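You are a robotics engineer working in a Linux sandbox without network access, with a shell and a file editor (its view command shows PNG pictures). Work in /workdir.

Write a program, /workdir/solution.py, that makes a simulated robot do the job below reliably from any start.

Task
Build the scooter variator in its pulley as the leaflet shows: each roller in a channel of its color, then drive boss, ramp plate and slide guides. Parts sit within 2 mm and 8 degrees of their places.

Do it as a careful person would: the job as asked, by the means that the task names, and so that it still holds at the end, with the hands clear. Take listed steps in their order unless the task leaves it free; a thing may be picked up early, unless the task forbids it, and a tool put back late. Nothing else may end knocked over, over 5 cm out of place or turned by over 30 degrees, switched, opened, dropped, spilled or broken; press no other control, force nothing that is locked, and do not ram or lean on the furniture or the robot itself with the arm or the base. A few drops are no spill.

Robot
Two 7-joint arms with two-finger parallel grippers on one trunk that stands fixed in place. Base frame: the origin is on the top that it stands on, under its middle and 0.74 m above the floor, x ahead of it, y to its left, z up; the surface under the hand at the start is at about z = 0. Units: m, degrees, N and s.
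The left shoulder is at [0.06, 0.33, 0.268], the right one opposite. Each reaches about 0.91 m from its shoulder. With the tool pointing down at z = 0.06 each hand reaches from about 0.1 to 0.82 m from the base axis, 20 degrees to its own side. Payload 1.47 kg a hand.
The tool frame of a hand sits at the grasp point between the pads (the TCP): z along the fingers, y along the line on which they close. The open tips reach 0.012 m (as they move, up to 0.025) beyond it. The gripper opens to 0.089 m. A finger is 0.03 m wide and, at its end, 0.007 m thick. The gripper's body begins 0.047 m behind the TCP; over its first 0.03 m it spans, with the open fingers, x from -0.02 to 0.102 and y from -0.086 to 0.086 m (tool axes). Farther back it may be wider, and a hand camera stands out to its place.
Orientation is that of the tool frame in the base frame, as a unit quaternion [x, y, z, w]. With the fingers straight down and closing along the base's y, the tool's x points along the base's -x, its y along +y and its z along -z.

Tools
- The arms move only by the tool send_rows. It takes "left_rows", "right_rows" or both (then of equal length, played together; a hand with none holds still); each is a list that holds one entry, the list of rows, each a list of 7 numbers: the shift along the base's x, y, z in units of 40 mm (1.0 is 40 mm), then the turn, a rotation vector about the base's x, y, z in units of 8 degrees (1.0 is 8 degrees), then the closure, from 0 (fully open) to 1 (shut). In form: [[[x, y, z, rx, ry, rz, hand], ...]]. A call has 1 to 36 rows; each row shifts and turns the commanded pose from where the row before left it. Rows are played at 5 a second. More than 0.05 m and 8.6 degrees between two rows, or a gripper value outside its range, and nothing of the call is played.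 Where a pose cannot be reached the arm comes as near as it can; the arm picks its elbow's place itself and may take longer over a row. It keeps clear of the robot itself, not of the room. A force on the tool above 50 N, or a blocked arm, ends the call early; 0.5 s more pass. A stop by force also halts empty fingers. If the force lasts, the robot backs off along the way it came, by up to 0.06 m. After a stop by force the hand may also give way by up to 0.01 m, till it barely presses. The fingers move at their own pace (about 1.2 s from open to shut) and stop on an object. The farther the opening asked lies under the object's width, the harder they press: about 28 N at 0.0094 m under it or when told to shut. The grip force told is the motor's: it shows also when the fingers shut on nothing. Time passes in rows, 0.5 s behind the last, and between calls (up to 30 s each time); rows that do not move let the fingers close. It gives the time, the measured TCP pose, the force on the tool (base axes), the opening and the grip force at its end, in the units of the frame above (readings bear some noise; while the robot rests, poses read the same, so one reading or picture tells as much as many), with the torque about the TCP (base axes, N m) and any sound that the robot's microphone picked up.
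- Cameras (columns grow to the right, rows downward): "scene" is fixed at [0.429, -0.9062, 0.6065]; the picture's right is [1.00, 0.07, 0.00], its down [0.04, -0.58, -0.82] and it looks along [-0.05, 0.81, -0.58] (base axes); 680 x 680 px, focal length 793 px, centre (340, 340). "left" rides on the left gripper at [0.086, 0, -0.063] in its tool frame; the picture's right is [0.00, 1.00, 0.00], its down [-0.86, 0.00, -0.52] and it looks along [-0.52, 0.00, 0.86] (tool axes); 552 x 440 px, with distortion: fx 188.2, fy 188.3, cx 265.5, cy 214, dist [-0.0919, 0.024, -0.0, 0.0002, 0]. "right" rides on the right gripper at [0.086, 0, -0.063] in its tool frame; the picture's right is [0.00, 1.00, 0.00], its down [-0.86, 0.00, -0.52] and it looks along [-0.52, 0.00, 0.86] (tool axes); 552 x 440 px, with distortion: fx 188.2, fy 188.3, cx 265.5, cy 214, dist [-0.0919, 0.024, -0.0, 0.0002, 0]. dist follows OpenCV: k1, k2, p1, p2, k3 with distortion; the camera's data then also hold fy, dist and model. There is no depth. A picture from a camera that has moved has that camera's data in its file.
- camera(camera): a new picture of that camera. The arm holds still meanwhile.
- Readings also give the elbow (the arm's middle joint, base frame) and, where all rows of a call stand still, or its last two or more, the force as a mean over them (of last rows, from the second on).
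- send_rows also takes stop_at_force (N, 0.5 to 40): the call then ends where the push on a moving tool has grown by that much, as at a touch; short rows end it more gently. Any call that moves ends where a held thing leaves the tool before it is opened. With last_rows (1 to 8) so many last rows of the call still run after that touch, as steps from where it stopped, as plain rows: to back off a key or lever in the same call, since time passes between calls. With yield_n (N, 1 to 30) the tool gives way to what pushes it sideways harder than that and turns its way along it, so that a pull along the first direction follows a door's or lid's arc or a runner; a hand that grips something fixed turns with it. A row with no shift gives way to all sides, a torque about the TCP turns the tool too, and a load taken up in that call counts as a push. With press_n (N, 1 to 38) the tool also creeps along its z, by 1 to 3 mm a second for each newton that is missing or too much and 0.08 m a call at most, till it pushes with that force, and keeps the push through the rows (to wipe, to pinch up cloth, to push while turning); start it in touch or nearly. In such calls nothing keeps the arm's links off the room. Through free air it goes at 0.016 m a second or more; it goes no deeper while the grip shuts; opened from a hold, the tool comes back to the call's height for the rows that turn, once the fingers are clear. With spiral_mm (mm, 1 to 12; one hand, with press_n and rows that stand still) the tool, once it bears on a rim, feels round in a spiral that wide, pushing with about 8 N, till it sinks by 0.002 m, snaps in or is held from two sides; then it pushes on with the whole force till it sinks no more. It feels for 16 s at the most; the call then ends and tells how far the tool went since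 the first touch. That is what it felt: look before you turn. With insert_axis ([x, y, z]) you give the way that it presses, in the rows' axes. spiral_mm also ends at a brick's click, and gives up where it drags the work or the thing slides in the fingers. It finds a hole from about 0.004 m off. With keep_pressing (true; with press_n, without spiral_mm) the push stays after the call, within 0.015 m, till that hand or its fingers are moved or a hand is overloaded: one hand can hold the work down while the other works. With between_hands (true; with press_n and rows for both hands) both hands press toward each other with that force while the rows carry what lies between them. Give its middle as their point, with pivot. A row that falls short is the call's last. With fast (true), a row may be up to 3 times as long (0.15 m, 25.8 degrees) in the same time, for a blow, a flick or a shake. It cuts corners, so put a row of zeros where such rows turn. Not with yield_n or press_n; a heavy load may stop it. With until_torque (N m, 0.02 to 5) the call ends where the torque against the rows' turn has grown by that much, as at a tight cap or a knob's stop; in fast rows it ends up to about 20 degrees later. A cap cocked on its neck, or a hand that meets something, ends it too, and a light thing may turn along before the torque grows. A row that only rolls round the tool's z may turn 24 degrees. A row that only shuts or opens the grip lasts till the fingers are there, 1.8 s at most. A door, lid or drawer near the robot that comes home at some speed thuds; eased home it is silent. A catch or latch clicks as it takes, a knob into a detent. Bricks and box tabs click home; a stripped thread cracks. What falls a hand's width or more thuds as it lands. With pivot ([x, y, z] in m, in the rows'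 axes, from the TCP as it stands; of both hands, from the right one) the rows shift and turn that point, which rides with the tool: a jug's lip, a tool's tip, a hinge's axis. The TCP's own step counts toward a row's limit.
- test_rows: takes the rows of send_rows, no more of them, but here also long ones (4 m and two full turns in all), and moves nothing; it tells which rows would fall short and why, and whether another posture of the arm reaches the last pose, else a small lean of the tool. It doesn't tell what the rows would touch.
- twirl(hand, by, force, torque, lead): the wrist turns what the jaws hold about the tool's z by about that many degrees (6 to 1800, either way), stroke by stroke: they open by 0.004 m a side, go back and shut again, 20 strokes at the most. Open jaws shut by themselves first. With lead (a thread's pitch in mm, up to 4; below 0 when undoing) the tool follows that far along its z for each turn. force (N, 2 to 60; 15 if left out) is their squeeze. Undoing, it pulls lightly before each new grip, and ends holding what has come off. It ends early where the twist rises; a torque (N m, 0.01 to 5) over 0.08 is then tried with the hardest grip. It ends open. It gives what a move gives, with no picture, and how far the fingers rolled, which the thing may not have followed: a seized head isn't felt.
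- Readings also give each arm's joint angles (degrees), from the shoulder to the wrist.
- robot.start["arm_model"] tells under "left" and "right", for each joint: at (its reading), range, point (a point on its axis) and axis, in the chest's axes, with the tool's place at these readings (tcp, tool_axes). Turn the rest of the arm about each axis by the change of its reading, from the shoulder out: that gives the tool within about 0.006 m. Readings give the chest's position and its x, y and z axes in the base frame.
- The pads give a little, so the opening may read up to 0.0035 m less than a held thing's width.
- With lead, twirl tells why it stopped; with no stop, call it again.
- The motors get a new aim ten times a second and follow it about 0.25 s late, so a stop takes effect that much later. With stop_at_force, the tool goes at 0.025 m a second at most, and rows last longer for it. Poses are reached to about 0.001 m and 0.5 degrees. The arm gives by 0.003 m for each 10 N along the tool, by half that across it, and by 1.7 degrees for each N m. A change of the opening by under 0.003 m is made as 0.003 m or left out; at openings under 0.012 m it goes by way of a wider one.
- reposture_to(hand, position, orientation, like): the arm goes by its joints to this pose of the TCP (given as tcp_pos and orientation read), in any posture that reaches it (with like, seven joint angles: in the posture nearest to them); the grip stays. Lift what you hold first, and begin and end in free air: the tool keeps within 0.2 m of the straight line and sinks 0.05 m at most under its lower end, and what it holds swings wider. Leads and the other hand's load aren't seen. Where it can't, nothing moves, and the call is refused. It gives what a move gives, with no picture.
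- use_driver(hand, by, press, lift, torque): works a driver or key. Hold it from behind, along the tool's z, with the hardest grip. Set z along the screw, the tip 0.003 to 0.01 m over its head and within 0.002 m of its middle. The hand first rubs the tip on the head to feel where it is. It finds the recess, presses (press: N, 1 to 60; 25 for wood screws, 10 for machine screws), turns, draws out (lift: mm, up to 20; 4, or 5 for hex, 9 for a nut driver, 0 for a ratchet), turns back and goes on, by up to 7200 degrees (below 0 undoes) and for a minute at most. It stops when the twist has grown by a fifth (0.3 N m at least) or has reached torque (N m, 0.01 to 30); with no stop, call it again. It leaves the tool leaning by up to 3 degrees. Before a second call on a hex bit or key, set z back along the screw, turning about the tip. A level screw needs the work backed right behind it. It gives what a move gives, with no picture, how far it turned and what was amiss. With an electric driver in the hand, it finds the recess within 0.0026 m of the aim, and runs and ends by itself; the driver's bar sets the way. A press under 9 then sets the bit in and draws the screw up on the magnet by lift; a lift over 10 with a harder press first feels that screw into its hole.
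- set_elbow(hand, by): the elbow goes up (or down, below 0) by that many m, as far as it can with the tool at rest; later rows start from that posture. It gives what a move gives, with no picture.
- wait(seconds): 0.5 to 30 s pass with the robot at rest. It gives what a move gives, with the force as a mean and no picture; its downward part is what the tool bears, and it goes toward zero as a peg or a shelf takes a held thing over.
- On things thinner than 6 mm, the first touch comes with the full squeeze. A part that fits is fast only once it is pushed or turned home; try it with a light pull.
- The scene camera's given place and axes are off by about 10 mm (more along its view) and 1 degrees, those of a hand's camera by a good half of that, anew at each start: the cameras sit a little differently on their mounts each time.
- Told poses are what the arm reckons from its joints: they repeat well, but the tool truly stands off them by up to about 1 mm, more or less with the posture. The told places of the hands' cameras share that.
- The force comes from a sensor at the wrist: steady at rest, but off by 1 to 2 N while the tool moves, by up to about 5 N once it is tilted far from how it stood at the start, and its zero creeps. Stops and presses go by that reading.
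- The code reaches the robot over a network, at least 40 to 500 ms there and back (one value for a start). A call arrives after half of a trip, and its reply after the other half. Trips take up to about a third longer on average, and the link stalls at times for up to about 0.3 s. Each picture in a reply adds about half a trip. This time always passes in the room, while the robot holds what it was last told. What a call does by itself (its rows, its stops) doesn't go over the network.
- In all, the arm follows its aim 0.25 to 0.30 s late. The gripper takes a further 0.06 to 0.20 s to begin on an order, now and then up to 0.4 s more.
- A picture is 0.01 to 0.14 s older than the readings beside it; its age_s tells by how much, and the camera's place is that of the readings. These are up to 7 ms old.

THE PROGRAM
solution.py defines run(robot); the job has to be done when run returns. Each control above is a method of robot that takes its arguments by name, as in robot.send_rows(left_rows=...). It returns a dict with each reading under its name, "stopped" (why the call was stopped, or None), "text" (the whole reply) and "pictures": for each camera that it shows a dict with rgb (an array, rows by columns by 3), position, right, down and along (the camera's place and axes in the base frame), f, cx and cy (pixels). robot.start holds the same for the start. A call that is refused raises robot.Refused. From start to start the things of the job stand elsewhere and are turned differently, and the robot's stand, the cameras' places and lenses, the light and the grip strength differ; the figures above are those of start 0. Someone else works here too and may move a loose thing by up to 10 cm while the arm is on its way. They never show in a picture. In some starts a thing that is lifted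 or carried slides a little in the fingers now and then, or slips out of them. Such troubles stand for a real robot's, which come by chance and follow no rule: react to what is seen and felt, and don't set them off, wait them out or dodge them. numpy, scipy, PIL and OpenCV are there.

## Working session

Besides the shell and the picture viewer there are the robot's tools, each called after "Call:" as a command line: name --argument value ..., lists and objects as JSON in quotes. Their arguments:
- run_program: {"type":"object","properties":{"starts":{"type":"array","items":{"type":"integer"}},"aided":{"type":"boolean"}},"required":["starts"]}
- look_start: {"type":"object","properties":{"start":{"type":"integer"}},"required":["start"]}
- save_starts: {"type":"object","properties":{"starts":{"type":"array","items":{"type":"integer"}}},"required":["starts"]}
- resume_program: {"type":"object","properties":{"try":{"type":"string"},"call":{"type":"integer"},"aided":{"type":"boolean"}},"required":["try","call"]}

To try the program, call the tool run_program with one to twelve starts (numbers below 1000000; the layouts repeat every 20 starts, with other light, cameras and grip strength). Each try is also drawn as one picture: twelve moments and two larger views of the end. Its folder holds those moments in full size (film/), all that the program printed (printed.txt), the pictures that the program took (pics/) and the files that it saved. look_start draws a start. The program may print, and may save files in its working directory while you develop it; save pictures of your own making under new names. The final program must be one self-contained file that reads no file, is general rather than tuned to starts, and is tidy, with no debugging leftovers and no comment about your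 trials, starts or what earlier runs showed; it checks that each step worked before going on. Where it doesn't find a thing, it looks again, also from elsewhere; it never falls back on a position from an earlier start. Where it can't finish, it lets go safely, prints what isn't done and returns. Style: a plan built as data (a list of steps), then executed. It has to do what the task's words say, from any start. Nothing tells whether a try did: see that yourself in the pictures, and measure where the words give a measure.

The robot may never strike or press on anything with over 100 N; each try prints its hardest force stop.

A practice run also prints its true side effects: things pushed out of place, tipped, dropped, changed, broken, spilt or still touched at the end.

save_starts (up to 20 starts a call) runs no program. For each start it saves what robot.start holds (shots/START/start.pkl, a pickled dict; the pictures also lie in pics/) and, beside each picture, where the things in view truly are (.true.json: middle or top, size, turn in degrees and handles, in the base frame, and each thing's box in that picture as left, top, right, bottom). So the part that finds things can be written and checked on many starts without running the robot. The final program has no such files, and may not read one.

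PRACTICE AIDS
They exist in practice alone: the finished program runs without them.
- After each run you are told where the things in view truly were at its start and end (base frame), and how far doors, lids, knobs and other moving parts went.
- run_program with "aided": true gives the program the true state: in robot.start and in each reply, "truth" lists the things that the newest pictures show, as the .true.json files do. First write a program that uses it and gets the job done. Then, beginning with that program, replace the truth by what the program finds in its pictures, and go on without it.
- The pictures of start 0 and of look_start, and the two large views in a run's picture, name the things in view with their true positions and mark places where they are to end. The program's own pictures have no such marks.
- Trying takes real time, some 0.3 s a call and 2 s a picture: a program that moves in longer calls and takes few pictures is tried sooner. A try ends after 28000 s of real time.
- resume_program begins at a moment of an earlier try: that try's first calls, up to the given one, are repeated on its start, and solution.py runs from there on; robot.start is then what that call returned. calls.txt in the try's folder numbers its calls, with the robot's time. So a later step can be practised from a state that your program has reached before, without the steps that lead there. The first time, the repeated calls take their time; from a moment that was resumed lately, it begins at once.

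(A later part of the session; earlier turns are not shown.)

```bash
cd /workdir; cat src/60_shop.py
```

```text
# ---------------------------------------------------------------- the work

@dataclass(frozen=True)
class Step:
    kind: Kind
    angle: float = 0.0      # where its seat lies round the pulley

    def __str__(self):
        return self.kind.name + (f" at {self.angle:.0f} degrees" if self.kind not in (BOSS, PLATE) else "")


PLAN = [*(Step(RED, angle) for angle in CHANNELS["red"]),
        *(Step(YELLOW, angle) for angle in CHANNELS["yellow"]),
        Step(BOSS),
        Step(PLATE),
        *(Step(GUIDE, angle) for angle in FINS)]
TRIES_PER_STEP = 12

CELL = 0.01
CELLS = lattice(np.arange(0, 0.85, CELL), span(0.85, CELL), [0]).reshape(85, -1, 3)
ALL_ROUND = np.arange(0, 360, 20)


class Workshop:
    def __init__(self, robot):
        self.robot = robot
        self.hands = [Hand(robot, side) for side in HANDS]
        self.hand = self.room = self.pulley = None      # the working hand, the Room, the pulley's spot
        self.parts, self.done = [], set()
        self.touched = False        # the work may have changed since it was last checked
        self.misses = Counter()     # how often a hand has found no way to a step's seat
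        self.bare = np.zeros(CELLS.shape[:2], bool)

    def sector(self, step):
        """The frame on the pulley's axis whose x points to the step's seat."""
        return pulley_frame(self.pulley) @ frame(turn("z", step.angle))

    def seats(self, step):
        seat = SEATS[step.kind.shape]
        return [self.sector(step) @ frame(axes, seat.origin) for axes in seat.turns]

    def mark(self, step, done):
        self.done = self.done | {step} if done else self.done - {step}

    # ------------------------------------------------------------ getting about

    def posts(self, but=None):
        """What stands on the mat, but for one part; for a part astray, the pulley in detail."""
        posts = [part.post for part in self.parts if part is not but and part.doubt < DOUBTFUL and not part.astray]
        if but is None or not but.astray:
            return posts + [(*self.pulley[:2], *size) for size in ((0.061, 0.066), (0.068, 0.027), (0.081, 0.014))]
        relief = [(0, 0, 0.06, 0.0405), (0, 0, 0.02, HUB_Z), *((0.0585, a, 0.002, RIM_Z) for a in range(0, 360, 5)),
                  *((r, a, 0.0015, FIN_Z) for r, a in lattice([0.0475, 0.052, 0.056], FINS))]
        for step in self.done:
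            relief += {"roller": [(0.03, step.angle, 0.009, 0.046)], "boss": [(0, 0, 0.016, 0.05), (0, 0, 0.01, 0.066)],
                       "plate": [(0, 0, 0.053, PLATE_TOP), (0, 0, 0.016, 0.064)],
                       "guide": [(GUIDE_RADIUS, step.angle, 0.0105, GUIDE_TOP)]}[step.kind.shape]
        return posts + [(*carry(pulley_frame(self.pulley), polar(r, a))[:2], *size) for r, a, *size in relief]

    def gaps(self, poses, balls, posts=(), leaflet_margin=LEAFLET_MARGIN):
        return (self.room.gap(ball_centres(poses, balls), posts, leaflet_margin) - balls[:, 3]).min(-1)

    def slack(self, hand, poses):
        """How far the arm is from its own limits, from the wall and from the other arm."""
        flange = poses[..., :3] - FLANGE * tool_axes(poses)[..., 2]
        return np.minimum.reduce([hand.slack(poses), (self.room.wall_gap(hand.elbow(poses)) - 0.08) / 0.04,
                                  (norm((flange - self.other(hand).shoulder)[..., :2]) - 0.175) / 0.06])

    def ease(self, hand, poses):
        """How well the poses suit the arm: below 0 not at all, 1 at best."""
        return np.minimum(self.slack(hand, poses), self.gaps(poses, HAND_BALLS) / 0.015)

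    def roominess(self, hand, places):
        """The ease with which the upright hand works at these places, from any side."""
        yaws = bearing(places - hand.shoulder)[:, None] + 180 + span(110, 55)
        poses = np.concatenate([places[:, None].repeat(yaws.shape[1], 1), np.stack([yaws, 0 * yaws], -1)], -1)
        return self.ease(hand, poses).min(-1)

    def ways(self, hand, goal, gate):
        """The ways to a pose that keep clear of the room and of the arm's limits."""
        balls = hand.balls()
        for way in hand.ways(hand.pose, goal, gate):
            poses = np.vstack([way[0], in_steps(way, 0.02, 10)])
            if all(spare.min() >= min(0.0, spare[0]) for spare in (self.gaps(poses, balls), self.slack(hand, poses))):
                yield way

    def travel(self, hand, options, gate=None):
        """Goes to the first pose of the first option whose poses are all in reach; returns its index."""
        refused = []
        fresh = (index for index, poses in enumerate(options) if not any(alike(poses[0], pose) for pose in refused))
        ways = ((index, way) for index in itertools.islice(fresh, 60)
                for way in itertools.islice(self.ways(hand, options[index][0], gate), 3 if gate else 1))
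        for index, way in itertools.islice(ways, 15):
            if hand.reaches([*way[1:], *options[index][1:]]):
                if not hand.follow(way):
                    raise Failed(f"the {hand.side} hand was stopped on its way")
                return index
            refused.append(way[-1])
        raise NoWay(f"the {hand.side} hand finds no way")

    def visit(self, hand, poses, merit=0.0):
        """Goes to the one of these poses that is best to reach."""
        ease = self.ease(hand, poses)
        merit = merit + ease - abs(hand.roll(poses) - hand.roll(hand.pose)) / 300
        self.travel(hand, [[poses[i]] for i in np.argsort(-merit) if ease[i] > 0])

    def park(self, hand):
        """Swings the arm up and outward, as far as the room lets it."""
        out, radius, roll = lattice(np.arange(-45, 121, 15), [0.25, 0.4], [-45, 45]).T
        headings = np.sign(hand.shoulder[1]) * out
        places = hand.shoulder * [1, 1, 0] + polar(radius, headings, 0.62 - 0.65 * radius)
        self.visit(hand, np.column_stack([places, headings + 180 + roll, 0 * roll]), out / 30 + 5 * radius)

    def other(self, hand):
        return next(other for other in self.hands if other is not hand)

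    def nearest_hand(self):
        return min(self.hands, key=lambda hand: norm(hand.shoulder[:2] - self.pulley[:2]))

    def take_over(self, hand):
        """Makes this the working hand, with the other out of its way."""
        if hand is not self.hand:
            self.park(self.other(hand))
            self.hand = hand
        if not hand.calibrated:
            self.calibrate(hand)

    # ------------------------------------------------------------ looking

    def note(self, view):
        """Remembers the bare mat and the loose parts that the view shows."""
        mat, steep = view.shows("mat", CELLS), norm((CELLS - view.position)[..., :2]) < 1.3 * view.position[2]
        self.bare = np.where(steep & np.isfinite(mat), mat > 0.5, self.bare)
        self.parts = [part for part in self.parts if not gone(view, part)]
        for part in (part for kind in KINDS for part in blobs(view, kind)):
            hidden = self.room.leaflet_gap(np.linspace(view.position, part.position, 30)).min() < 0
            taken = any(norm(part.position[:2] - post[:2]) < post[2] for post in [*ROBOT_POSTS, (*self.pulley[:2], 0.082)])
            if hidden or taken or self.room.wall_gap(part.position) < 0.1:
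                continue
            known = [other for other in self.parts if other.kind is part.kind
                     and norm((other.position - part.position)[:2]) < part.kind.radius + 0.012]
            if not known:
                self.parts.append(part)
            elif part.doubt < known[0].doubt + 0.05 and known[0].where is None:
                known[0].position, known[0].doubt = part.position, part.doubt

    def look_round(self):
        """Finds the leaflet and the pulley, turning the wrists for other views if need be."""
        views = [hand.view_in(self.robot.start) for hand in self.hands]
        for swing in (40, -80, None):
            leaflet, leaflet_fit = find_leaflet(views)
            pulley, pulley_fit = spot_pulley(views, lattice(np.arange(0.1, 0.7, 0.006), span(0.6, 0.006), [0]))
            print("  first look", leaflet.round(3), round(leaflet_fit, 2), pulley.round(3), round(pulley_fit, 2))  # dbg
            if min(leaflet_fit, pulley_fit) > (1.8 if swing else 1.2):
                break
            if swing is None:
                raise Failed("the leaflet and the pulley are not seen")
            for hand in self.hands:
                hand.move(hand.pose + [0, 0, 0, swing, 0])
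                views.append(hand.look())
        self.room, self.pulley = Room(leaflet), np.r_[pulley, 0.0]
        for view in views:
            self.room.note_mat(view)
        for view in views:
            self.note(view)

    def calibrate(self, hand):
        """Looks at the pulley from several sides, to learn how the camera sits on the hand."""
        views, spots = [], []
        centre, yaws, rim_only = self.pulley, np.arange(0, 120, 3), Step(PLATE) in self.done
        for k, roll in enumerate(np.linspace(100, -100, 5) * (1 if hand.roll(hand.pose) > 0 else -1)):
            radius, aside, twist = lattice([0.04, 0.02], np.arange(-180, 180, 30), [-30, 0, 30]).T
            places = polar(radius, 144 * k + aside, (0.115, 0.145)[k % 2]) + [*centre[:2], 0]
            poses = np.column_stack([places, bearing(places - hand.shoulder) + 180 + roll + twist, 0 * twist])
            try:
                self.visit(hand, poses, 30 * radius - abs(aside) / 200 - abs(twist) / 100)
            except NoWay:
                continue
            view = hand.look()
            spot, fit = match_marks(view, centre, 0.03, yaws, rim_only, span(0.016, 0.008))
            if fit > 0.3:
                views.append(view)
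                spots.append(spot)
                centre, yaws = spots[0], spots[0][2] + span(9, 3)
        if len(views) < 3:
            raise Failed("the pulley's marks are not seen")
        spot, mount, agreeing = fit_pulley(views, spots, hand.mount, rim_only)
        print("  calibrated", hand.side, spot.round(4), mount.round(4), agreeing, len(views))  # dbg
        if self.other(hand).calibrated:
            spot[2] = self.pulley[2] + wrap(spot[2] - self.pulley[2], 120)
        self.pulley, hand.mount = spot, mount
        if agreeing < (25 if rim_only else 60):
            raise Failed("the pulley's marks are not seen clearly")
        hand.calibrated = True
        for view in views:
            self.note(view)

    def see_pulley(self, view, rim_only):
        """Follows the pulley, which has some play in its stand; returns whether its marks are seen."""
        for reach, swing in ((0.002, 6), (0.008, 60)):
            guesses = [self.pulley, match_marks(view, self.pulley, reach, self.pulley[2] + span(swing, 3), rim_only)[0]]
            spot, _, agreeing = max((fit_pulley([view], [guess], rim_only=rim_only) for guess in guesses), key=lambda fit: fit[2])
            print("    pulley", ((spot - self.pulley) * [1000, 1000, 1, 1000]).round(2), agreeing)  # dbg
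            if agreeing >= 16:
                self.pulley = spot
                return True
        return False

    def look_at(self, hand, point, aheads=(0.08, 0.055, 0.03), yaws=ALL_ROUND, height=0.1):
        """A view of the point, with the TCP that far ahead of it. At 0.086 the camera is right above."""
        yaw, ahead, z = lattice(yaws, aheads, [height, height + 0.06]).T
        poses = np.column_stack([polar(ahead, yaw, z) + [*point[:2], 0], yaw, 0 * yaw])
        self.visit(hand, poses, 30 * ahead - 15 * z)
        return hand.look()

    def promising(self, kind):
        return [part for part in self.parts if part.kind is kind and part.doubt < DOUBTFUL and len(part.refused) < 4]

    def search(self, kind):
        """Takes pictures from high up, from one place after another, till such a part shows."""
        known = len(self.promising(kind))
        for hand, aside, yaw in itertools.product((self.hand, self.other(self.hand)), (0, 0.25), (0, 120, 240)):
            self.take_over(hand)
            places = self.pulley[:2] + lattice(span(0.3, 0.1), span(0.3, 0.1))
            poses = np.column_stack([places, np.tile([0.28, yaw + 60 * (aside > 0), 0], (len(places), 1))])
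            try:
                self.visit(hand, poses, -8 * norm(places - self.pulley[:2] - polar(aside, yaw + 60)[:2]))
            except NoWay:
                continue
            view = hand.look()
            self.room.note_mat(view)
            self.note(view)
            if len(self.promising(kind)) > known:
                return

    def examine(self, hand, part):
        """Looks at a part from close by, from above and from the side; returns the view from above."""
        kind, views, points = part.kind, [], []
        for aheads in ((0.08, 0.055, 0.03), (0.0, -0.02, -0.05)):
            views.append(self.look_at(hand, part.position, aheads))
            patches = lumps(views[-1], kind, self.pulley) if part.astray else blobs(views[-1], kind)
            near = [seen.position for seen in patches if norm(seen.position - part.position) < 0.035]
            part.position = min(near, key=lambda position: norm(position - part.position), default=part.position)
            if not near and not points:
                part.where, part.doubt = None, part.doubt + 2 * DOUBTFUL
                self.note(views[0])
                raise Failed(f"the {kind.name} is not where it was seen")
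            points.append(part.position)
        centre, miss = crossing(views, points)
        fit = identify(views, kind, centre if miss < 0.004 else points[0])
        print("    examined", (centre * 1000).round(1), round(miss * 1000, 1), (fit.where[:3, 3] * 1000).round(1), bearing(fit.where[:3, 0]).round(1), "up", fit.where[2, :3].round(2), round(fit.misfit, 3))  # dbg
        if fit.misfit > (0.6 if part.astray else 0.45):
            part.where, part.doubt = None, part.doubt + 2 * DOUBTFUL
            raise Failed(f"what seemed a {kind.name} does not look like one")
        part.where, part.doubt = fit.where, 0.0
        part.position = carry(fit.where, corners(kind.solids)).mean(0)
        part.clutter = [] if part.astray else clutter_round(views, kind, fit.where)
        self.note(views[0])
        return views[0]

    def guide_sits(self, hand, step):
        """Whether the guide is in its place and at its height, seen from above and from the side."""
        middle, radial = self.seats(step)[0][:3, 3], self.pulley[2] + step.angle
        views = [self.look_at(hand, middle, height=0.11),
                 self.look_at(hand, middle, [0.016], radial + lattice([-90, 90], span(15, 15)).sum(1), 0.11)]
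        above, aside = (guide_misses(view, self.sector(step)) for view in views)
        print("    guide", step.angle, (above * 1000).round(1), (aside * 1000).round(1))  # dbg
        return (abs(above) < 0.0025).all() and ((aside > -0.0013) & (aside < 0.0025)).all()

    def review(self):
        """Checks the work. Whatever seems amiss gets a second look, from another side."""
< truncated lines 272-374 >
...and.aloft(grasp.pose), grasp.pose] for grasp in grasps])]
        part.tried.append(grasp.pose[3])
        hand.set_opening(grasp.opening)
        if part.astray: print("    stray grasp", (carry(np.linalg.inv(pulley_frame(self.pulley)), grasp.pose[:3]) * 1000).round(1), grasp.pose[3:].round(), round(grasp.pinch.width, 4), round(grasp.opening, 4), len(grasps))  # dbg
        hand.move(hand.aloft(grasp.pose, carry(where, corners(kind.solids))[:, 2].max() + 0.012), step=0.02, rest=2)
        if from_above is not None:
            view = hand.look()
            where = refit([from_above, view], kind, where).where
            print("    again", ((where - part.where)[:3, 3] * 1000).round(1), round(float(misfit_of([view], kind, where)), 3), "grasp", grasp.pose[3:].round(), round(grasp.pinch.width, 4), round(grasp.opening, 4))  # dbg
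            if misfit_of([view], kind, where) > 0.45 or norm((where - part.where)[:2, 3]) > 0.003:
                part.where = None
                part.refused.pop()
                raise Failed(f"the {kind.name} has moved")
            where = rested(kind, where)
        pose = pose_of(where @ np.linalg.inv(part.where) @ tool_frame(grasp.pose))
        hand.move(raised(pose, hand.pose[2] - pose[2] - 0.005), step=0.015, rest=2)
        if part.astray:
            hand.feel_to(raised(pose, -0.0015), 3)
        elif hand.feel_to(raised(pose, 0.004), 5) or hand.move(pose, step=0.002, rest=2):
            raise Failed(f"the fingers met something beside the {kind.name}")
        hand.set_opening(0.0)
        print("    gripped", hand.opening, ((hand.pose - pose)[:3] * 1000).round(1), hand.force)  # dbg
        if not grasp.took(hand.opening, direct):
            hand.set_opening(grasp.opening)
            raise Failed(f"the fingers missed the {kind.name}")
        self.parts.remove(part)
        hand.load = load_of(kind, hand.tool, where)
        if hand.feel_to(raised(hand.pose, 0.015), 15) if part.astray else hand.move(hand.aloft(hand.pose)):
            self.let_go(hand, 0.006)
            raise Failed(f"the {kind.name} is caught")

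    def shove(self, hand, part):
        """Pushes a roller that is wedged beside the hub out along the walls, where the fingers can get round it."""
        offset = part.position - [*self.pulley[:2], 0]
        heading = self.pulley[2] + 60 * round((bearing(offset) - self.pulley[2]) / 60)
        start, end = (polar(radius, heading, HUB_Z + finger_reach(0.0)) + [*self.pulley[:2], 0] for radius in (0.009, 0.027))
        poses = sorted((np.r_[start, heading + side, 0] for side in (-90, 90)), key=lambda pose: -self.ease(hand, pose))
        pose = poses[self.travel(hand, [[raised(pose, 0.03), pose] for pose in poses])]
        hand.set_opening(0.0)
        hand.feel_to(pose, 3)
        hand.feel_to(np.r_[end[:2], hand.pose[2] + 0.0005, pose[3:]], 8)
        print("    shoved", ((hand.pose[:3] - end) * 1000).round(1), hand.force)  # dbg

    def set_down(self, hand, step):
        """Puts the load on a free place of the mat, as upright as the hand can turn it."""
        load = hand.load
        free = CELL * cv2.distanceTransform(self.bare.astype(np.uint8), cv2.DIST_L2, 5)[::3, ::3]
        places = CELLS[::3, ::3][free > load.kind.radius + 0.03]
        places = places[self.room.gap(places + 0.005 * UP, self.posts()) > 0.004]
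        seat = self.seats(step)[0][None, :3, 3] + 0.03 * UP
        taker = max(self.hands, key=lambda taker: self.roominess(taker, seat)[0] - self.misses[step, taker] + 0.5 * (taker is hand))
        roominess = 2 * self.roominess(taker, places + 0.025 * UP) + self.roominess(hand, places + 0.025 * UP)
        crowding = (0.16 - norm(places[:, :2] - self.pulley[:2])).clip(0)
        cost = 3 * norm(places[:, :2] - hand.pose[:2]) - roominess + 10 * crowding
        index, yaw, lean = lattice(np.argsort(cost)[:25], np.arange(0, 360, 30), np.arange(-42, 55, 6)).T
        poses = np.column_stack([places[index.astype(int)], yaw, lean])
        axes, balls = tool_axes(poses), hand_balls(hand.opening + 0.012)
        part_low = (load.points @ axes[:, 2].T).min(0)
        hand_low = (balls[:, :3] @ axes[:, 2].T - balls[:, 3:]).min(0)
        poses[:, :3] -= axes @ load.points.mean(0) * [1, 1, 0] + np.minimum(part_low, hand_low)[:, None] * UP
        ease = np.minimum(self.ease(hand, poses), self.gaps(raised(poses, 0.016), balls, self.posts()) / 0.015)
        crosswise = abs(np.sin(np.radians(bearing(axes @ load.where[:3, 0]) - bearing(poses[:, :3] - taker.shoulder))))
        merit = ease + crosswise - cost[index.astype(int)] - tilt_of(load.kind, axes[:, 2] @ load.where[:3, 2]) / 10 \
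            - 200 * (part_low - hand_low).clip(0) - abs(lean) / 100 - abs(hand.roll(poses) - hand.roll(hand.pose)) / 400
        poses = [poses[i] for i in np.argsort(-merit) if ease[i] > 0]
        pose = poses[self.travel(hand, [[hand.aloft(pose), pose] for pose in poses[:60]])]
        hand.move(raised(pose, 0.022))
        hand.feel_to(raised(pose, -0.008), 4)
        print("    set down", pose.round(3), ((hand.pose - pose)[:3] * 1000).round(1))  # dbg
        self.parts.append(Part(load.kind, carry(hand.tool, load.points).mean(0), 0.0))
        self.let_go(hand, 0.012)

    def let_go(self, hand, spare):
        hand.load = None
        hand.set_opening(hand.opening + spare)
        hand.move(hand.aloft(hand.pose), step=0.012)
        hand.set_opening(FULL_OPENING)

    # ------------------------------------------------------------ seating

    def lower(self, hand, step, turned, height):
        """Feels the load down from that height above its seat; returns whether it got there."""
        seat, pose = SEATS[step.kind.shape], self.endings(hand, step, hand.load, hand.pose)[0][turned]
        if hand.pose[2] > pose[2] + height:
            hand.home_in(raised(pose, height))
        else:
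            hand.move(raised(pose, height), step=0.01, rest=2)
        for _ in range(3):
            if not hand.feel_to(pose, seat.force) or hand.pose[2] - pose[2] < seat.leeway:
                break
            print("    stopped", round((hand.pose[2] - pose[2]) * 1000, 1), hand.force)  # dbg
        print("    down", ((hand.pose - pose) * [1000, 1000, 1000, 1, 1]).round(1), hand.force)  # dbg
        return hand.pose[2] - pose[2] < seat.leeway

    def seat_straight(self, hand, step, turned):
        self.see_pulley(hand.look(), False)
        return self.lower(hand, step, turned, SEATS[step.kind.shape].entry)

    def seat_plate(self, hand, step, turned):
        """Lowers the plate, and does so again till its notches are seen to be round the fins."""
        down = False
        for leeway in (0, 0.7, 0.7, 1.4, 1.4):
            view, held = hand.look(), hand.tool @ hand.load.where
            self.see_pulley(view, True)
            plate, agreeing = fit_plate(view, held)
            plate = held if agreeing < 20 else frame(plate[:3, :3], held[:3, 3]) if down else plate
            twist = wrap(bearing(plate[:3, 0]) - self.pulley[2] - FINS[0], 120)
            print("    plate", agreeing, round(twist, 2), ((plate - held)[:3, 3] * 1000).round(1), (plate[2, 3] * 1000).round(1))  # dbg
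            if down and abs(twist) < leeway:
                return True
            hand.load.where = np.linalg.inv(hand.tool) @ plate
            down = self.lower(hand, step, turned, 0.005 if down else SEATS["plate"].entry)
        return False

    def seat_guide(self, hand, step, _):
        """Slips the guide over its fin, shifts it to the plate's notch, and slides it home."""
        view = hand.look()
        self.see_pulley(view, True)
        plate, agreeing = fit_plate(view, self.seats(Step(PLATE))[0])
        aside = np.clip(notch_offsets(self.pulley, plate)[step.angle][1], -MM, MM) * (agreeing >= 15)
        print("    notch", agreeing, round(aside * 1000, 2))  # dbg
        seat, place = SEATS["guide"], self.seats(step)[0]

        def at(outward, sideways, height):
            return hand.load.pose_for(place @ frame(origin=(outward, sideways, height)))

        def offset():
            return carry(np.linalg.inv(place) @ hand.tool, hand.load.where[:3, 3])

        hand.home_in(at(-1.5 * MM, 0, seat.entry))
        for inward, sideways in ((0.4 * MM, aside), (MM, 1.5 * aside), (0.4 * MM, aside - MM), (0.4 * MM, aside + MM)):
            blocked = hand.feel_to(at(-1.5 * MM, sideways / 2, 8 * MM), seat.force) and offset()[2] > 10 * MM
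            print("      on fin", blocked, (offset() * 1000).round(1), (hand.force @ place[:3, :3]).round(1))  # dbg
            if not blocked:
                hand.feel_to(at(3 * MM, sideways, 7.5 * MM), 2.5)
                outward = offset()[0] - inward
                print("      against", (offset() * 1000).round(1), (hand.force @ place[:3, :3]).round(1))  # dbg
                blocked = hand.feel_to(at(outward, sideways, 3.5 * MM), seat.force)
                print("      foot in", blocked, (offset() * 1000).round(1), (hand.force @ place[:3, :3]).round(1))  # dbg
                if not blocked:
                    hand.feel_to(at(outward - 0.5 * MM, 0, 0), seat.force)
                    print("      home", (offset() * 1000).round(1), (hand.force @ place[:3, :3]).round(1))  # dbg
                    if offset()[2] < seat.leeway:
                        return True
            print("      slide True, again")  # dbg
            hand.move(raised(hand.pose, seat.entry - offset()[2]), at(-1.5 * MM, 0, seat.entry), step=0.004, rest=2)
        return False

    def seat(self, hand, step):
        poses, merit = self.endings(hand, step, hand.load, hand.pose)
        order = [i for i in np.argsort(-merit) if np.isfinite(merit[i])]
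        gate = None if step.kind in (BOSS, PLATE) else (self.pulley[:2], 0.11)
        try:
            turned = order[self.travel(hand, [[hand.aloft(poses[i]), poses[i]] for i in order], gate)]
        except NoWay:
            self.misses[step, hand] += 1
            raise
        method = {PLATE: self.seat_plate, GUIDE: self.seat_guide}.get(step.kind, self.seat_straight)
        if not method(hand, step, turned):
            raise Failed(f"the {step.kind.name} does not go in")
        self.done.add(step)
        self.let_go(hand, 0.0032 if step.kind.shape == "roller" else 0.008)

    # ------------------------------------------------------------ the steps

    def clear_away(self, step, part):
        """Takes a part that lies astray on the pulley back to the mat, or moves it to where that can be done."""
        self.touched = True
        hand = max(self.hands, key=lambda hand: self.roominess(hand, part.position[None] + 0.03 * UP)[0]
                   + (hand is self.hand) - 0.6 * part.refused.count((hand.side, False)))
        part.refused.append((hand.side, False))
        self.take_over(hand)
        if part.where is None:
            self.examine(hand, part)
        at_hub = part.kind.shape == "roller" and norm(part.position[:2] - self.pulley[:2]) < 0.038
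        if at_hub and (20 < tilt_of(part.kind, part.where[2, 2]) < 70 or len(part.refused) % 3 == 0):
            return self.shove(hand, part)
        self.pick(hand, step, part, False, None)
        self.set_down(hand, step)

    def attempt(self, step):
        """One try at a step: a part is taken, and either seated or set down for a better grasp."""
        self.take_over(self.hand or self.nearest_hand())
        strays = [part for part in self.parts if part.astray and part.kind is step.kind]
        if strays:
            return self.clear_away(step, min(strays, key=lambda part: len(part.refused)))
        choice = self.choose(step, self.promising(step.kind))
        if not choice:
            self.search(step.kind)
            choice = self.choose(step, [part for part in self.parts if part.kind is step.kind])
        if not choice:
            raise Failed(f"no {step.kind.name} is in reach")
        part, hand, direct = choice
        part.refused.append((hand.side, direct))
        self.take_over(hand)
        from_above = self.examine(hand, part)
        part.refused.pop()
        choice = self.choose(step, [part])
        if not choice:
            part.refused.append((hand.side, direct))
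            raise Failed(f"the {step.kind.name} cannot be grasped")
        if choice[1] is hand:
            part.refused.append((hand.side, choice[2]))
            self.pick(hand, step, part, choice[2], from_above)
            self.touched = choice[2]
            self.seat(hand, step) if choice[2] else self.set_down(hand, step)

    def free_hand(self, step):
        """Empties the working hand, lifts it clear, and looks what has become of its part."""
        hand, place = self.hand, self.hand.pose[:3]
        with suppress(Failed):
            hand.move(hand.aloft(hand.pose), step=0.01)
            if hand.load:
                self.set_down(hand, step)
        self.withdraw(CARRY_Z)
        hand.set_opening(FULL_OPENING)
        with suppress(NoWay):
            self.note(self.look_at(hand, place, [0.03], height=0.16))

    def settle(self, step):
        """Follows every try, so that the next starts with an empty hand and the work checked."""
        if self.hand and self.hand.closure > 0:
            self.touched = True
            self.free_hand(step)
        for hand in [self.hand, self.hand, self.other(self.hand)] * self.touched:
            with suppress(Failed):
                self.take_over(hand)
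                self.review()
                self.touched = False
                return
        if self.touched:
            raise Failed("the work cannot be checked")

    def withdraw(self, height):
        """Leaves what the hand still holds right below it, and lifts the hand to that height."""
        hand = self.hand
        if hand.load:
            hand.load = None
            hand.feel_to(hand.pose * [1, 1, 0, 1, 1], 4)
            self.let_go(hand, 0.012)
        hand.move(hand.aloft(hand.pose, height), step=0.01)


def execute(shop, plan):
    """Works through the plan, in its order but for parts that are alike, till all is seen to be done."""
    tries = Counter()
    while waiting := [step for step in plan if step not in shop.done]:
        step = min((step for step in waiting if step.kind is waiting[0].kind), key=lambda step: tries[step] // 3)
        if tries[step] >= TRIES_PER_STEP:
            raise Failed(f"the {step} has failed {tries[step]} times")
        tries[step] += 1
        print(step)  # dbg
        try:
            shop.attempt(step)
        except Failed as trouble:
            print(f"{step}: {trouble}")
        shop.settle(step)


def run(robot):
    shop = Workshop(robot)
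    try:
        shop.look_round()
        execute(shop, PLAN)
    except (Failed, robot.Refused) as trouble:
        print("Giving up:", trouble)
    if shop.hand:
        shop.withdraw(0.12)
    missing = [str(step) for step in PLAN if step not in shop.done]
    print("Not done: " + ", ".join(missing) if missing else "The variator is built.")
```

```bash
cd /workdir; sed -n 268,378p src/60_shop.py
```

```text
        return (abs(above) < 0.0025).all() and ((aside > -0.0013) & (aside < 0.0025)).all()

    def review(self):
        """Checks the work. Whatever seems amiss gets a second look, from another side."""
        expected, yaws = set(self.done), ALL_ROUND
        for _ in range(2):
            view = self.look_at(self.hand, self.pulley, [0.055], yaws, 0.11)
            yaws = self.hand.pose[3] + np.arange(60, 301, 20)
            self.inspect(view)
            if self.done == expected and not any(part.astray for part in self.parts):
                break

    def inspect(self, view):
        """Learns from a view down on the pulley which steps are done and what lies astray on it."""
        closed = covered(view, self.pulley)
        if not self.see_pulley(view, closed):
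            raise Failed("the pulley's marks are not seen")
        self.note(view)
        plates = list(lumps(view, PLATE, self.pulley))
        taken = [step for step in PLAN if step.kind is GUIDE and closed and notch_taken(view, self.sector(step))]
        for step in PLAN:
            if step.kind is GUIDE:
                self.mark(step, step in taken and self.guide_sits(self.hand, step))
            elif step.kind is PLATE:
                self.mark(step, closed and ((taken and step in self.done) or plate_sits(view, self.pulley)))
            elif not plates:
                sector = self.sector(step)
                self.mark(step, boss_sits(view, sector) if step.kind is BOSS else roller_sits(view, sector, step.kind))

        perches = [frame(origin=0.003 * UP) @ self.seats(step)[0] for step in taken if step not in self.done]
        strays = [Part(GUIDE, where[:3, 3], 0.0, where, astray=True) for where in perches]
        if plates and Step(PLATE) not in self.done:
            strays = plates[:1]
        for kind in (GUIDE,) if Step(PLATE) in self.done else () if plates else (RED, YELLOW):
            seated = [carry(self.sector(step), [SEATED_RADIUS[kind.shape], 0, 0])
                      for step in [*self.done, *taken] if step.kind is kind]
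            strays += [part for part in lumps(view, kind, self.pulley)
                       if all(norm((part.position - place)[:2]) > 0.009 for place in seated)]
        for stray, part in itertools.product(strays, self.parts):
            if part.astray and norm(part.position - stray.position) < 0.007:
                stray.refused, stray.tried = part.refused, part.tried
        self.parts = [part for part in self.parts if not part.astray] + strays
        for stray in strays: print("    astray", stray.kind.name, (carry(np.linalg.inv(pulley_frame(self.pulley)), stray.position) * 1000).round(1))  # dbg

    # ------------------------------------------------------------ planning

    def endings(self, hand, step, load, start):
        """For each way of seating the load: the hand's pose and its merit, nan if out of reach."""
        poses = np.array([load.pose_for(seat) for seat in self.seats(step)])
        poses[:, 2] += FINGER_HALF_WIDTH * np.sin(np.radians(abs(poses[:, 4])))
        ease = self.ease(hand, poses)
        merit = ease - abs(poses[:, 4]) / 15 - abs(hand.roll(poses) - hand.roll(start)) / 600
        return poses, np.where(ease > 0, merit, np.nan)

    def grasps(self, hand, step, part, direct):
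        """The hand's grasps of a part with their merits, the best first.

        Direct ones lead straight to the seat; the others set it down better first."""
        kind = part.kind
        usual = frame(ATTITUDES[kind.shape][0][0], part.position * [1, 1, kind.shape == "roller"])
        where = usual if part.where is None else part.where
        if direct and tilt_of(kind, where[2, 2]) > 3:
            return []
        found, posts = [], self.posts(but=part)
        if carry(where, corners(kind.solids))[:, 2].min() > REST_Z / 2 and not part.astray:
            posts.append((*part.position[:2], 0.04, REST_BARS_Z + 0.002))
        margin = min(LEAFLET_MARGIN, self.room.leaflet_gap(part.position) - 0.008)
        for pinch, spare in itertools.product(PINCHES[kind.shape][:1 if direct else None], (0.014, 0.007)):
            if pinch.cost and len(found) > 40:
                break
            poses, hold = pinch_poses(kind, pinch, where, direct, part.astray)
            ease = self.ease(hand, poses)
            poses, hold, ease = poses[ease > 0], hold[ease > 0], ease[ease > 0]
            balls = np.vstack([hand_balls(pinch.width + spare), hand_balls(pinch.width)])
            gaps = self.gaps(poses, balls, posts, margin)
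            poses, hold, ease, gaps = poses[gaps > 0], hold[gaps > 0], ease[gaps > 0], gaps[gaps > 0]
            cramped = np.minimum(self.gaps(poses, balls, part.clutter, margin), gaps).clip(None, 0.002) - 0.002
            merit = ease + hold + 250 * cramped + 30 * spare - abs(poses[:, 4]) / (25 if direct else 80)
            merit -= sum(1.0 * (abs(wrap(poses[:, 3] - yaw)) < 25) for yaw in part.tried)
            if not direct:
                x, _, z = (where[:3, 2] @ tool_axes(poses)).T
                leans = np.radians(np.linspace(LEANS[0], LEANS[-1], 19))[:, None]
                merit -= tilt_of(kind, np.sin(leans) * x - np.cos(leans) * z).min(0) / 15 + 3
            for i in range(len(poses)):
                ending = self.endings(hand, step, load_of(kind, tool_frame(poses[i]), where), poses[i])[1] if direct else [0]
                if np.isfinite(ending).any():
                    found.append((merit[i] + np.nanmax(ending), Grasp(poses[i], pinch, pinch.width + spare)))
        return sorted(found, key=lambda option: -option[0])

    def choose(self, step, parts):
        """The part to take next, the hand for it, and whether it can go straight to its seat."""
        choices = []
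        for direct, part, hand in itertools.product((True, False), parts, self.hands):
            grasps = self.grasps(hand, step, part, direct)
            if grasps:
                merit = grasps[0][0] + 0.7 * (hand is self.hand) - 2 * part.doubt
                setbacks = part.refused.count((hand.side, direct)) + direct * self.misses[step, hand]
                choices.append((merit - 2.5 * setbacks, part, hand, direct))
        print("    choices", [(round(float(m), 1), p.position[:2].round(2).tolist(), h.side, d) for m, p, h, d in sorted(choices, key=lambda c: -c[0])[:3]])  # dbg
        return max(choices, key=lambda choice: choice[0])[1:] if choices else None

    # ------------------------------------------------------------ handling

    def pick(self, hand, step, part, direct, from_above):
        kind, where = part.kind, part.where
        grasps = [grasp for _, grasp in self.grasps(hand, step, part, direct)]
        grasp = grasps[self.travel(hand, [[hand.aloft(grasp.pose), grasp.pose] for grasp in grasps])]
        part.tried.append(grasp.pose[3])
        hand.set_opening(grasp.opening)
        if part.astray: print("    stray grasp", (carry(np.linalg.inv(pulley_frame(self.pulley)), grasp.pose[:3]) * 1000).round(1), grasp.pose[3:].round(), round(grasp.pinch.width, 4), round(grasp.opening, 4), len(grasps))  # dbg
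        hand.move(hand.aloft(grasp.pose, carry(where, corners(kind.solids))[:, 2].max() + 0.012), step=0.02, rest=2)
```

```bash
cd /workdir; cat src/10_base.py src/40_hand.py
```

```text
"""Builds the scooter variator: rollers, drive boss, ramp plate, slide guides.

The hand cameras find every part by fitting its shape to the pictures; the pulley's colour
marks calibrate them. Lengths are in metres, angles in degrees, all in the base frame.
"""
import itertools
from collections import Counter
from contextlib import suppress
from dataclasses import dataclass, field, replace
from functools import cached_property

import cv2
import numpy as np
from scipy.ndimage import map_coordinates
from scipy.optimize import least_squares
from scipy.spatial.transform import Rotation

MM = 0.001
UP = np.array([0.0, 0.0, 1.0])
HANDS = ("left", "right")


class Failed(Exception):
    """A step could not be carried out."""


class NoWay(Failed):
    """A hand cannot get where it should."""


class Dropped(Failed):
    """A part has left the fingers."""


# ---------------------------------------------------------------- geometry

def turn(axis, degrees):
    """Rotation matrix (or a stack of them) about the axis 'x', 'y' or 'z'."""
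    angle = np.radians(np.asarray(degrees, float))
    k = "xyz".index(axis)
    i, j = (k + 1) % 3, (k + 2) % 3
    matrix = np.zeros(angle.shape + (3, 3))
    matrix[..., k, k] = 1
    matrix[..., i, i] = matrix[..., j, j] = np.cos(angle)
    matrix[..., j, i] = np.sin(angle)
    matrix[..., i, j] = -np.sin(angle)
    return matrix


def wrap(degrees, period=360):
    return (degrees + period / 2) % period - period / 2


def bearing(vector):
    vector = np.asarray(vector)
    return np.degrees(np.arctan2(vector[..., 1], vector[..., 0]))


def norm(vector):
    return np.linalg.norm(vector, axis=-1)


def polar(radius, degrees, z=0.0):
    radius, angle, z = np.broadcast_arrays(radius, np.radians(degrees), z)
    return np.stack([radius * np.cos(angle), radius * np.sin(angle), z], -1)


def ring(radius, z, count):
    return polar(radius, np.arange(count) * 360 / count, z)


def lattice(*axes):
    """All combinations of the values on the axes, one to a row."""
    return np.stack(np.meshgrid(*axes, indexing="ij"), -1).reshape(-1, len(axes)).astype(float)


def span(half, step):
    return np.arange(-half, half + step / 2, step)


def placed(points, spots):
    """The points, set down at each spot (x, y, yaw)."""
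    spots = np.asarray(spots, float)
    return points @ np.swapaxes(turn("z", spots[..., 2]), -1, -2) + (spots * [1, 1, 0])[..., None, :]


# ---------------------------------------------------------------- moving a hand
# A pose is (x, y, z, yaw, lean): the TCP, the heading in which the camera looks, and the
# tool's turn from upright about the line on which the fingers close.

DOWN = np.diag([-1.0, 1.0, -1.0])
FULL_OPENING, FINGER_HALF_WIDTH, CARRY_Z = 0.089, 0.015, 0.071
UPPER_ARM, FOREARM, WRIST_OFFSET, FLANGE = 0.298, 0.351, 0.076, 0.247
HAND_BALLS = np.array([
    (0, 0, -0.07, 0.028), (0, 0.035, -0.07, 0.028), (0, -0.035, -0.07, 0.028),
    (0, 0.02, -0.105, 0.04), (0, -0.02, -0.105, 0.04), (0, 0, -0.15, 0.046), (0, 0, -0.2, 0.048),
    (0, 0, -0.25, 0.052), (0.088, 0, -0.068, 0.024), (0.06, 0, -0.09, 0.014),
    (-0.042, 0.015, -0.09, 0.027), (-0.042, -0.015, -0.09, 0.027)])


def tool_axes(poses):
    return turn("z", poses[..., 3]) @ DOWN @ turn("y", poses[..., 4])


def tool_frame(pose):
    return frame(tool_axes(pose), pose[:3])


def pose_of(tool):
    yaw = bearing(tool[:3, 1]) - 90
    return np.r_[tool[:3, 3], wrap(yaw), np.degrees(np.arctan2(-tool[:3, 2] @ polar(1, yaw), -tool[2, 2]))]


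def raised(pose, by):
    return pose + [0, 0, by, 0, 0]


def alike(pose, other):
    return (abs(wrap(pose - other)) < [0.015, 0.015, 0.015, 45, 10]).all()


def hand_balls(opening):
    """Balls (x, y, z, radius) in the tool frame that together cover the hand."""
    pad, tip = opening / 2, finger_reach(opening)
    finger = [(x, pad + radius, tip - back, radius)
              for radius, back, count in ((0.0005, 0.0005, 2), (0.0035, 0.0035, 6), (0.0045, 0.011, 5),
                                          (0.007, 0.019, 3), (0.008, 0.032, 2))
              for x in np.linspace(-1, 1, count) * (FINGER_HALF_WIDTH - radius)] + [(0, pad + 0.018, tip - 0.055, 0.017)]
    return np.vstack([HAND_BALLS, finger, np.multiply(finger, [1, -1, 1, 1])])


def ball_centres(poses, balls):
    return poses[..., None, :3] + balls[:, :3] @ np.swapaxes(tool_axes(poses), -1, -2)


def in_steps(poses, step, degrees):
    """The way through the poses, from the first on, in steps no longer than these."""
    result = []
    for start, end in zip(poses, poses[1:]):
        change = np.r_[end[:3] - start[:3], wrap(end[3:] - start[3:])]
        count = int(np.ceil(max(norm(change[:3]) / step, norm(change[3:]) / degrees, 1)))
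        result.append(start + change * np.arange(1, count + 1)[:, None] / count)
    return np.vstack(result)


def arc(centre, start, end, past_back=False, least=0.0, most=np.inf):
    """Points from start to end that wind round the centre, within these radii between the ends."""
    offsets = np.array([start, end]) - centre
    first, sweep = bearing(offsets[0]), bearing(offsets[1]) - bearing(offsets[0])
    sweep -= past_back * np.copysign(360, sweep)
    share = np.linspace(0, 1, max(5, int(abs(sweep) / 25) + 2))
    radii = norm(offsets[0]) * (1 - share) + norm(offsets[1]) * share
    radii[1:-1] = radii[1:-1].clip(least, most)
    return centre + polar(radii, first + sweep * share)[:, :2]


class Hand:
    def __init__(self, robot, side):
        self.robot, self.side, self.shoulder = robot, side, SHOULDERS[side]
        self.mount, self.calibrated = np.zeros(6), False
        self.closure = 0.0
        self.load = None        # the Load between the fingers
        self.read(robot.start)

    def read(self, reply):
        orientation = Rotation.from_quat(reply[f"{self.side}_orientation"])
        self.tool = frame(orientation.as_matrix(), reply[f"{self.side}_tcp_pos"])
        self.pose = pose_of(self.tool)
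        self.opening, self.joints = reply[f"{self.side}_gripper_width"], reply[f"{self.side}_joint angles"]
        self.force = np.array(reply[f"{self.side}_wrist_force"])  # dbg
        if self.load and (self.opening < 0.006 or "left the tool" in (reply["stopped"] or "")):
            name, self.load = self.load.kind.name, None
            raise Dropped(f"the {name} slipped out of the fingers")

    def view_in(self, reply):
        return View(reply["pictures"][self.side], self.mount, self.tool, self.opening)

    def look(self):
        return self.view_in(self.robot.camera(camera=self.side))

    def rows(self, poses):
        axes = Rotation.from_matrix(np.concatenate([[self.tool[:3, :3]], tool_axes(poses)]))
        shifts = np.diff(np.vstack([self.pose[:3], poses[:, :3]]), axis=0) / 0.04
        turns = (axes[1:] * axes[:-1].inv()).as_rotvec(degrees=True) / 8
        return np.column_stack([shifts, turns, np.full(len(poses), self.closure)]).tolist()

    def send(self, rows, **options):
        """Plays the rows; returns why the robot stopped early, if it did."""
        for first in range(0, len(rows), 36):
            reply = self.robot.send_rows(**{f"{self.side}_rows": [rows[first:first + 36]]}, **options)
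            self.read(reply)
            if reply["stopped"]:
                return reply["stopped"]

    def still(self, count):
        return [[0.0] * 6 + [self.closure]] * count

    def move(self, *poses, step=0.035, rest=1, **options):
        step = step if self.load is None else min(step, 0.02)
        return self.send(self.rows(in_steps([self.pose, *poses], step, 8)) + self.still(rest), **options)

    def follow(self, way):
        """Goes along a way through free air, in legs if the hand is empty; returns whether it arrived."""
        poses = in_steps([self.pose, *way], 0.035, 8)
        for leg in [way] if self.load else np.array_split(poses, np.ceil(len(poses) / 10)):
            if self.move(*leg):
                return False
            if abs(self.joints[2]) > 15 and not self.load and self.lowest(self.pose) > CARRY_Z + 0.012:
                self.raise_elbow()
        return norm(self.pose[:3] - way[-1, :3]) < 0.008

    def raise_elbow(self):
        """Brings the elbow, which strays aside as the arm moves, back over the line to the wrist."""
        posture = np.multiply(self.joints, [1, 1, 0, 1, 0, 1, 1]) + self.joints[2] * np.eye(7)[0]
        orientation = Rotation.from_matrix(self.tool[:3, :3]).as_quat()
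        with suppress(self.robot.Refused):
            self.read(self.robot.reposture_to(hand=self.side, position=self.pose[:3].tolist(),
                                              orientation=orientation.tolist(), like=posture.tolist()))

    def feel_to(self, pose, force):
        """Moves slowly to the pose; returns whether a touch stopped it."""
        return bool(self.move(pose, step=0.003, rest=0, stop_at_force=force))

    def home_in(self, pose):
        """Comes down on the pose in stages, each making up for what the last one missed."""
        for height in (0.006, 0.003, 0.0):
            self.move(raised(pose, height), step=0.015, rest=2)

    def set_opening(self, opening):
        self.closure = float(np.clip(1 - opening / FULL_OPENING, 0, 1))
        self.send(self.still(1))

    def reaches(self, poses):
        rows = self.rows(np.array(poses))
        return "every row is in reach" in self.robot.test_rows(**{f"{self.side}_rows": [rows]})["text"].lower()

    def roll(self, poses):
        """The wrist's last joint, roughly: 0 has the camera on the side away from the shoulder."""
        return wrap(poses[..., 3] - bearing(poses[..., :3] - self.shoulder) - 180)

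    def wrist(self, poses):
        """With the elbow up: the wrist's place from the shoulder, and the shoulder's from the tool's axis."""
        along = tool_axes(poses)[..., 2]
        inward = self.shoulder - (poses[..., :3] - FLANGE * along)
        aside = inward - (inward * along).sum(-1, keepdims=True) * along
        return WRIST_OFFSET * aside / norm(aside)[..., None] - inward, aside

    def elbow(self, poses):
        wrist, _ = self.wrist(poses)
        stretch = norm(wrist)
        opening = np.arccos(np.clip((UPPER_ARM ** 2 + stretch ** 2 - FOREARM ** 2) / (2 * UPPER_ARM * stretch), -1, 1))
        rise = np.arcsin(wrist[..., 2] / stretch) + opening
        return self.shoulder + polar(UPPER_ARM * np.cos(rise), bearing(wrist), UPPER_ARM * np.sin(rise))

    def slack(self, poses):
        """How far the poses are from the arm's limits: below 0 is out of reach, 1 is easy."""
        wrist, aside = self.wrist(poses)
        roll = np.degrees(np.arccos(np.clip(-(tool_axes(poses)[..., 0] * aside).sum(-1) / norm(aside), -1, 1)))
        return np.minimum.reduce([(norm(wrist) - 0.135) / 0.04, (0.642 - norm(wrist)) / 0.04, (156 - roll) / 40,
                                  (norm(aside) - 0.12) / 0.04, np.ones_like(roll)])

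    def balls(self):
        balls = hand_balls(FULL_OPENING * (1 - self.closure) if self.load is None else self.opening)
        return balls if self.load is None else np.vstack([balls, self.load.balls()])

    def lowest(self, pose):
        balls = self.balls()
        return (ball_centres(pose, balls)[:, 2] - balls[:, 3]).min()

    def aloft(self, pose, z=CARRY_Z):
        """The pose, raised till all of the hand and its load is above z."""
        return raised(pose, max(0.0, z - self.lowest(pose)))

    def ways(self, start, goal, gate=None):
        """Ways that lead up, across and down to the goal: round the shoulder, or straight.

        With a gate (centre, radius), the first ones stay outside that circle for as long as they can."""
        for height in (CARRY_Z, 0.15, 0.29):
            ends = np.array([self.aloft(start, height), self.aloft(goal, height)])
            tracks = [arc(self.shoulder[:2], *ends[:, :2], least=0.23), np.linspace(*ends[:, :2], 5),
                      arc(self.shoulder[:2], *ends[:, :2], least=0.23, most=0.28)]
            if gate and height == CARRY_Z:
                centre, radius = gate
                entry = centre + polar(radius, bearing(goal[:2] - centre))[:2]
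                rounds = [arc(centre, start[:2], entry, past_back, radius) for past_back in (False, True)]
                tracks = [np.vstack([track, goal[:2]]) for track in sorted(rounds, key=len)] + tracks
            ends[:, 3] = self.roll(ends)
            for track in tracks:
                lengths = np.r_[0, np.cumsum(norm(np.diff(track, axis=0)) + 1e-6)]
                way = ends[0] + (ends[1] - ends[0]) * lengths[:, None] / lengths[-1]
                way[:, :2] = track
                way[:, 3] += bearing(way[:, :3] - self.shoulder) + 180
                yield np.vstack([way, goal])
```

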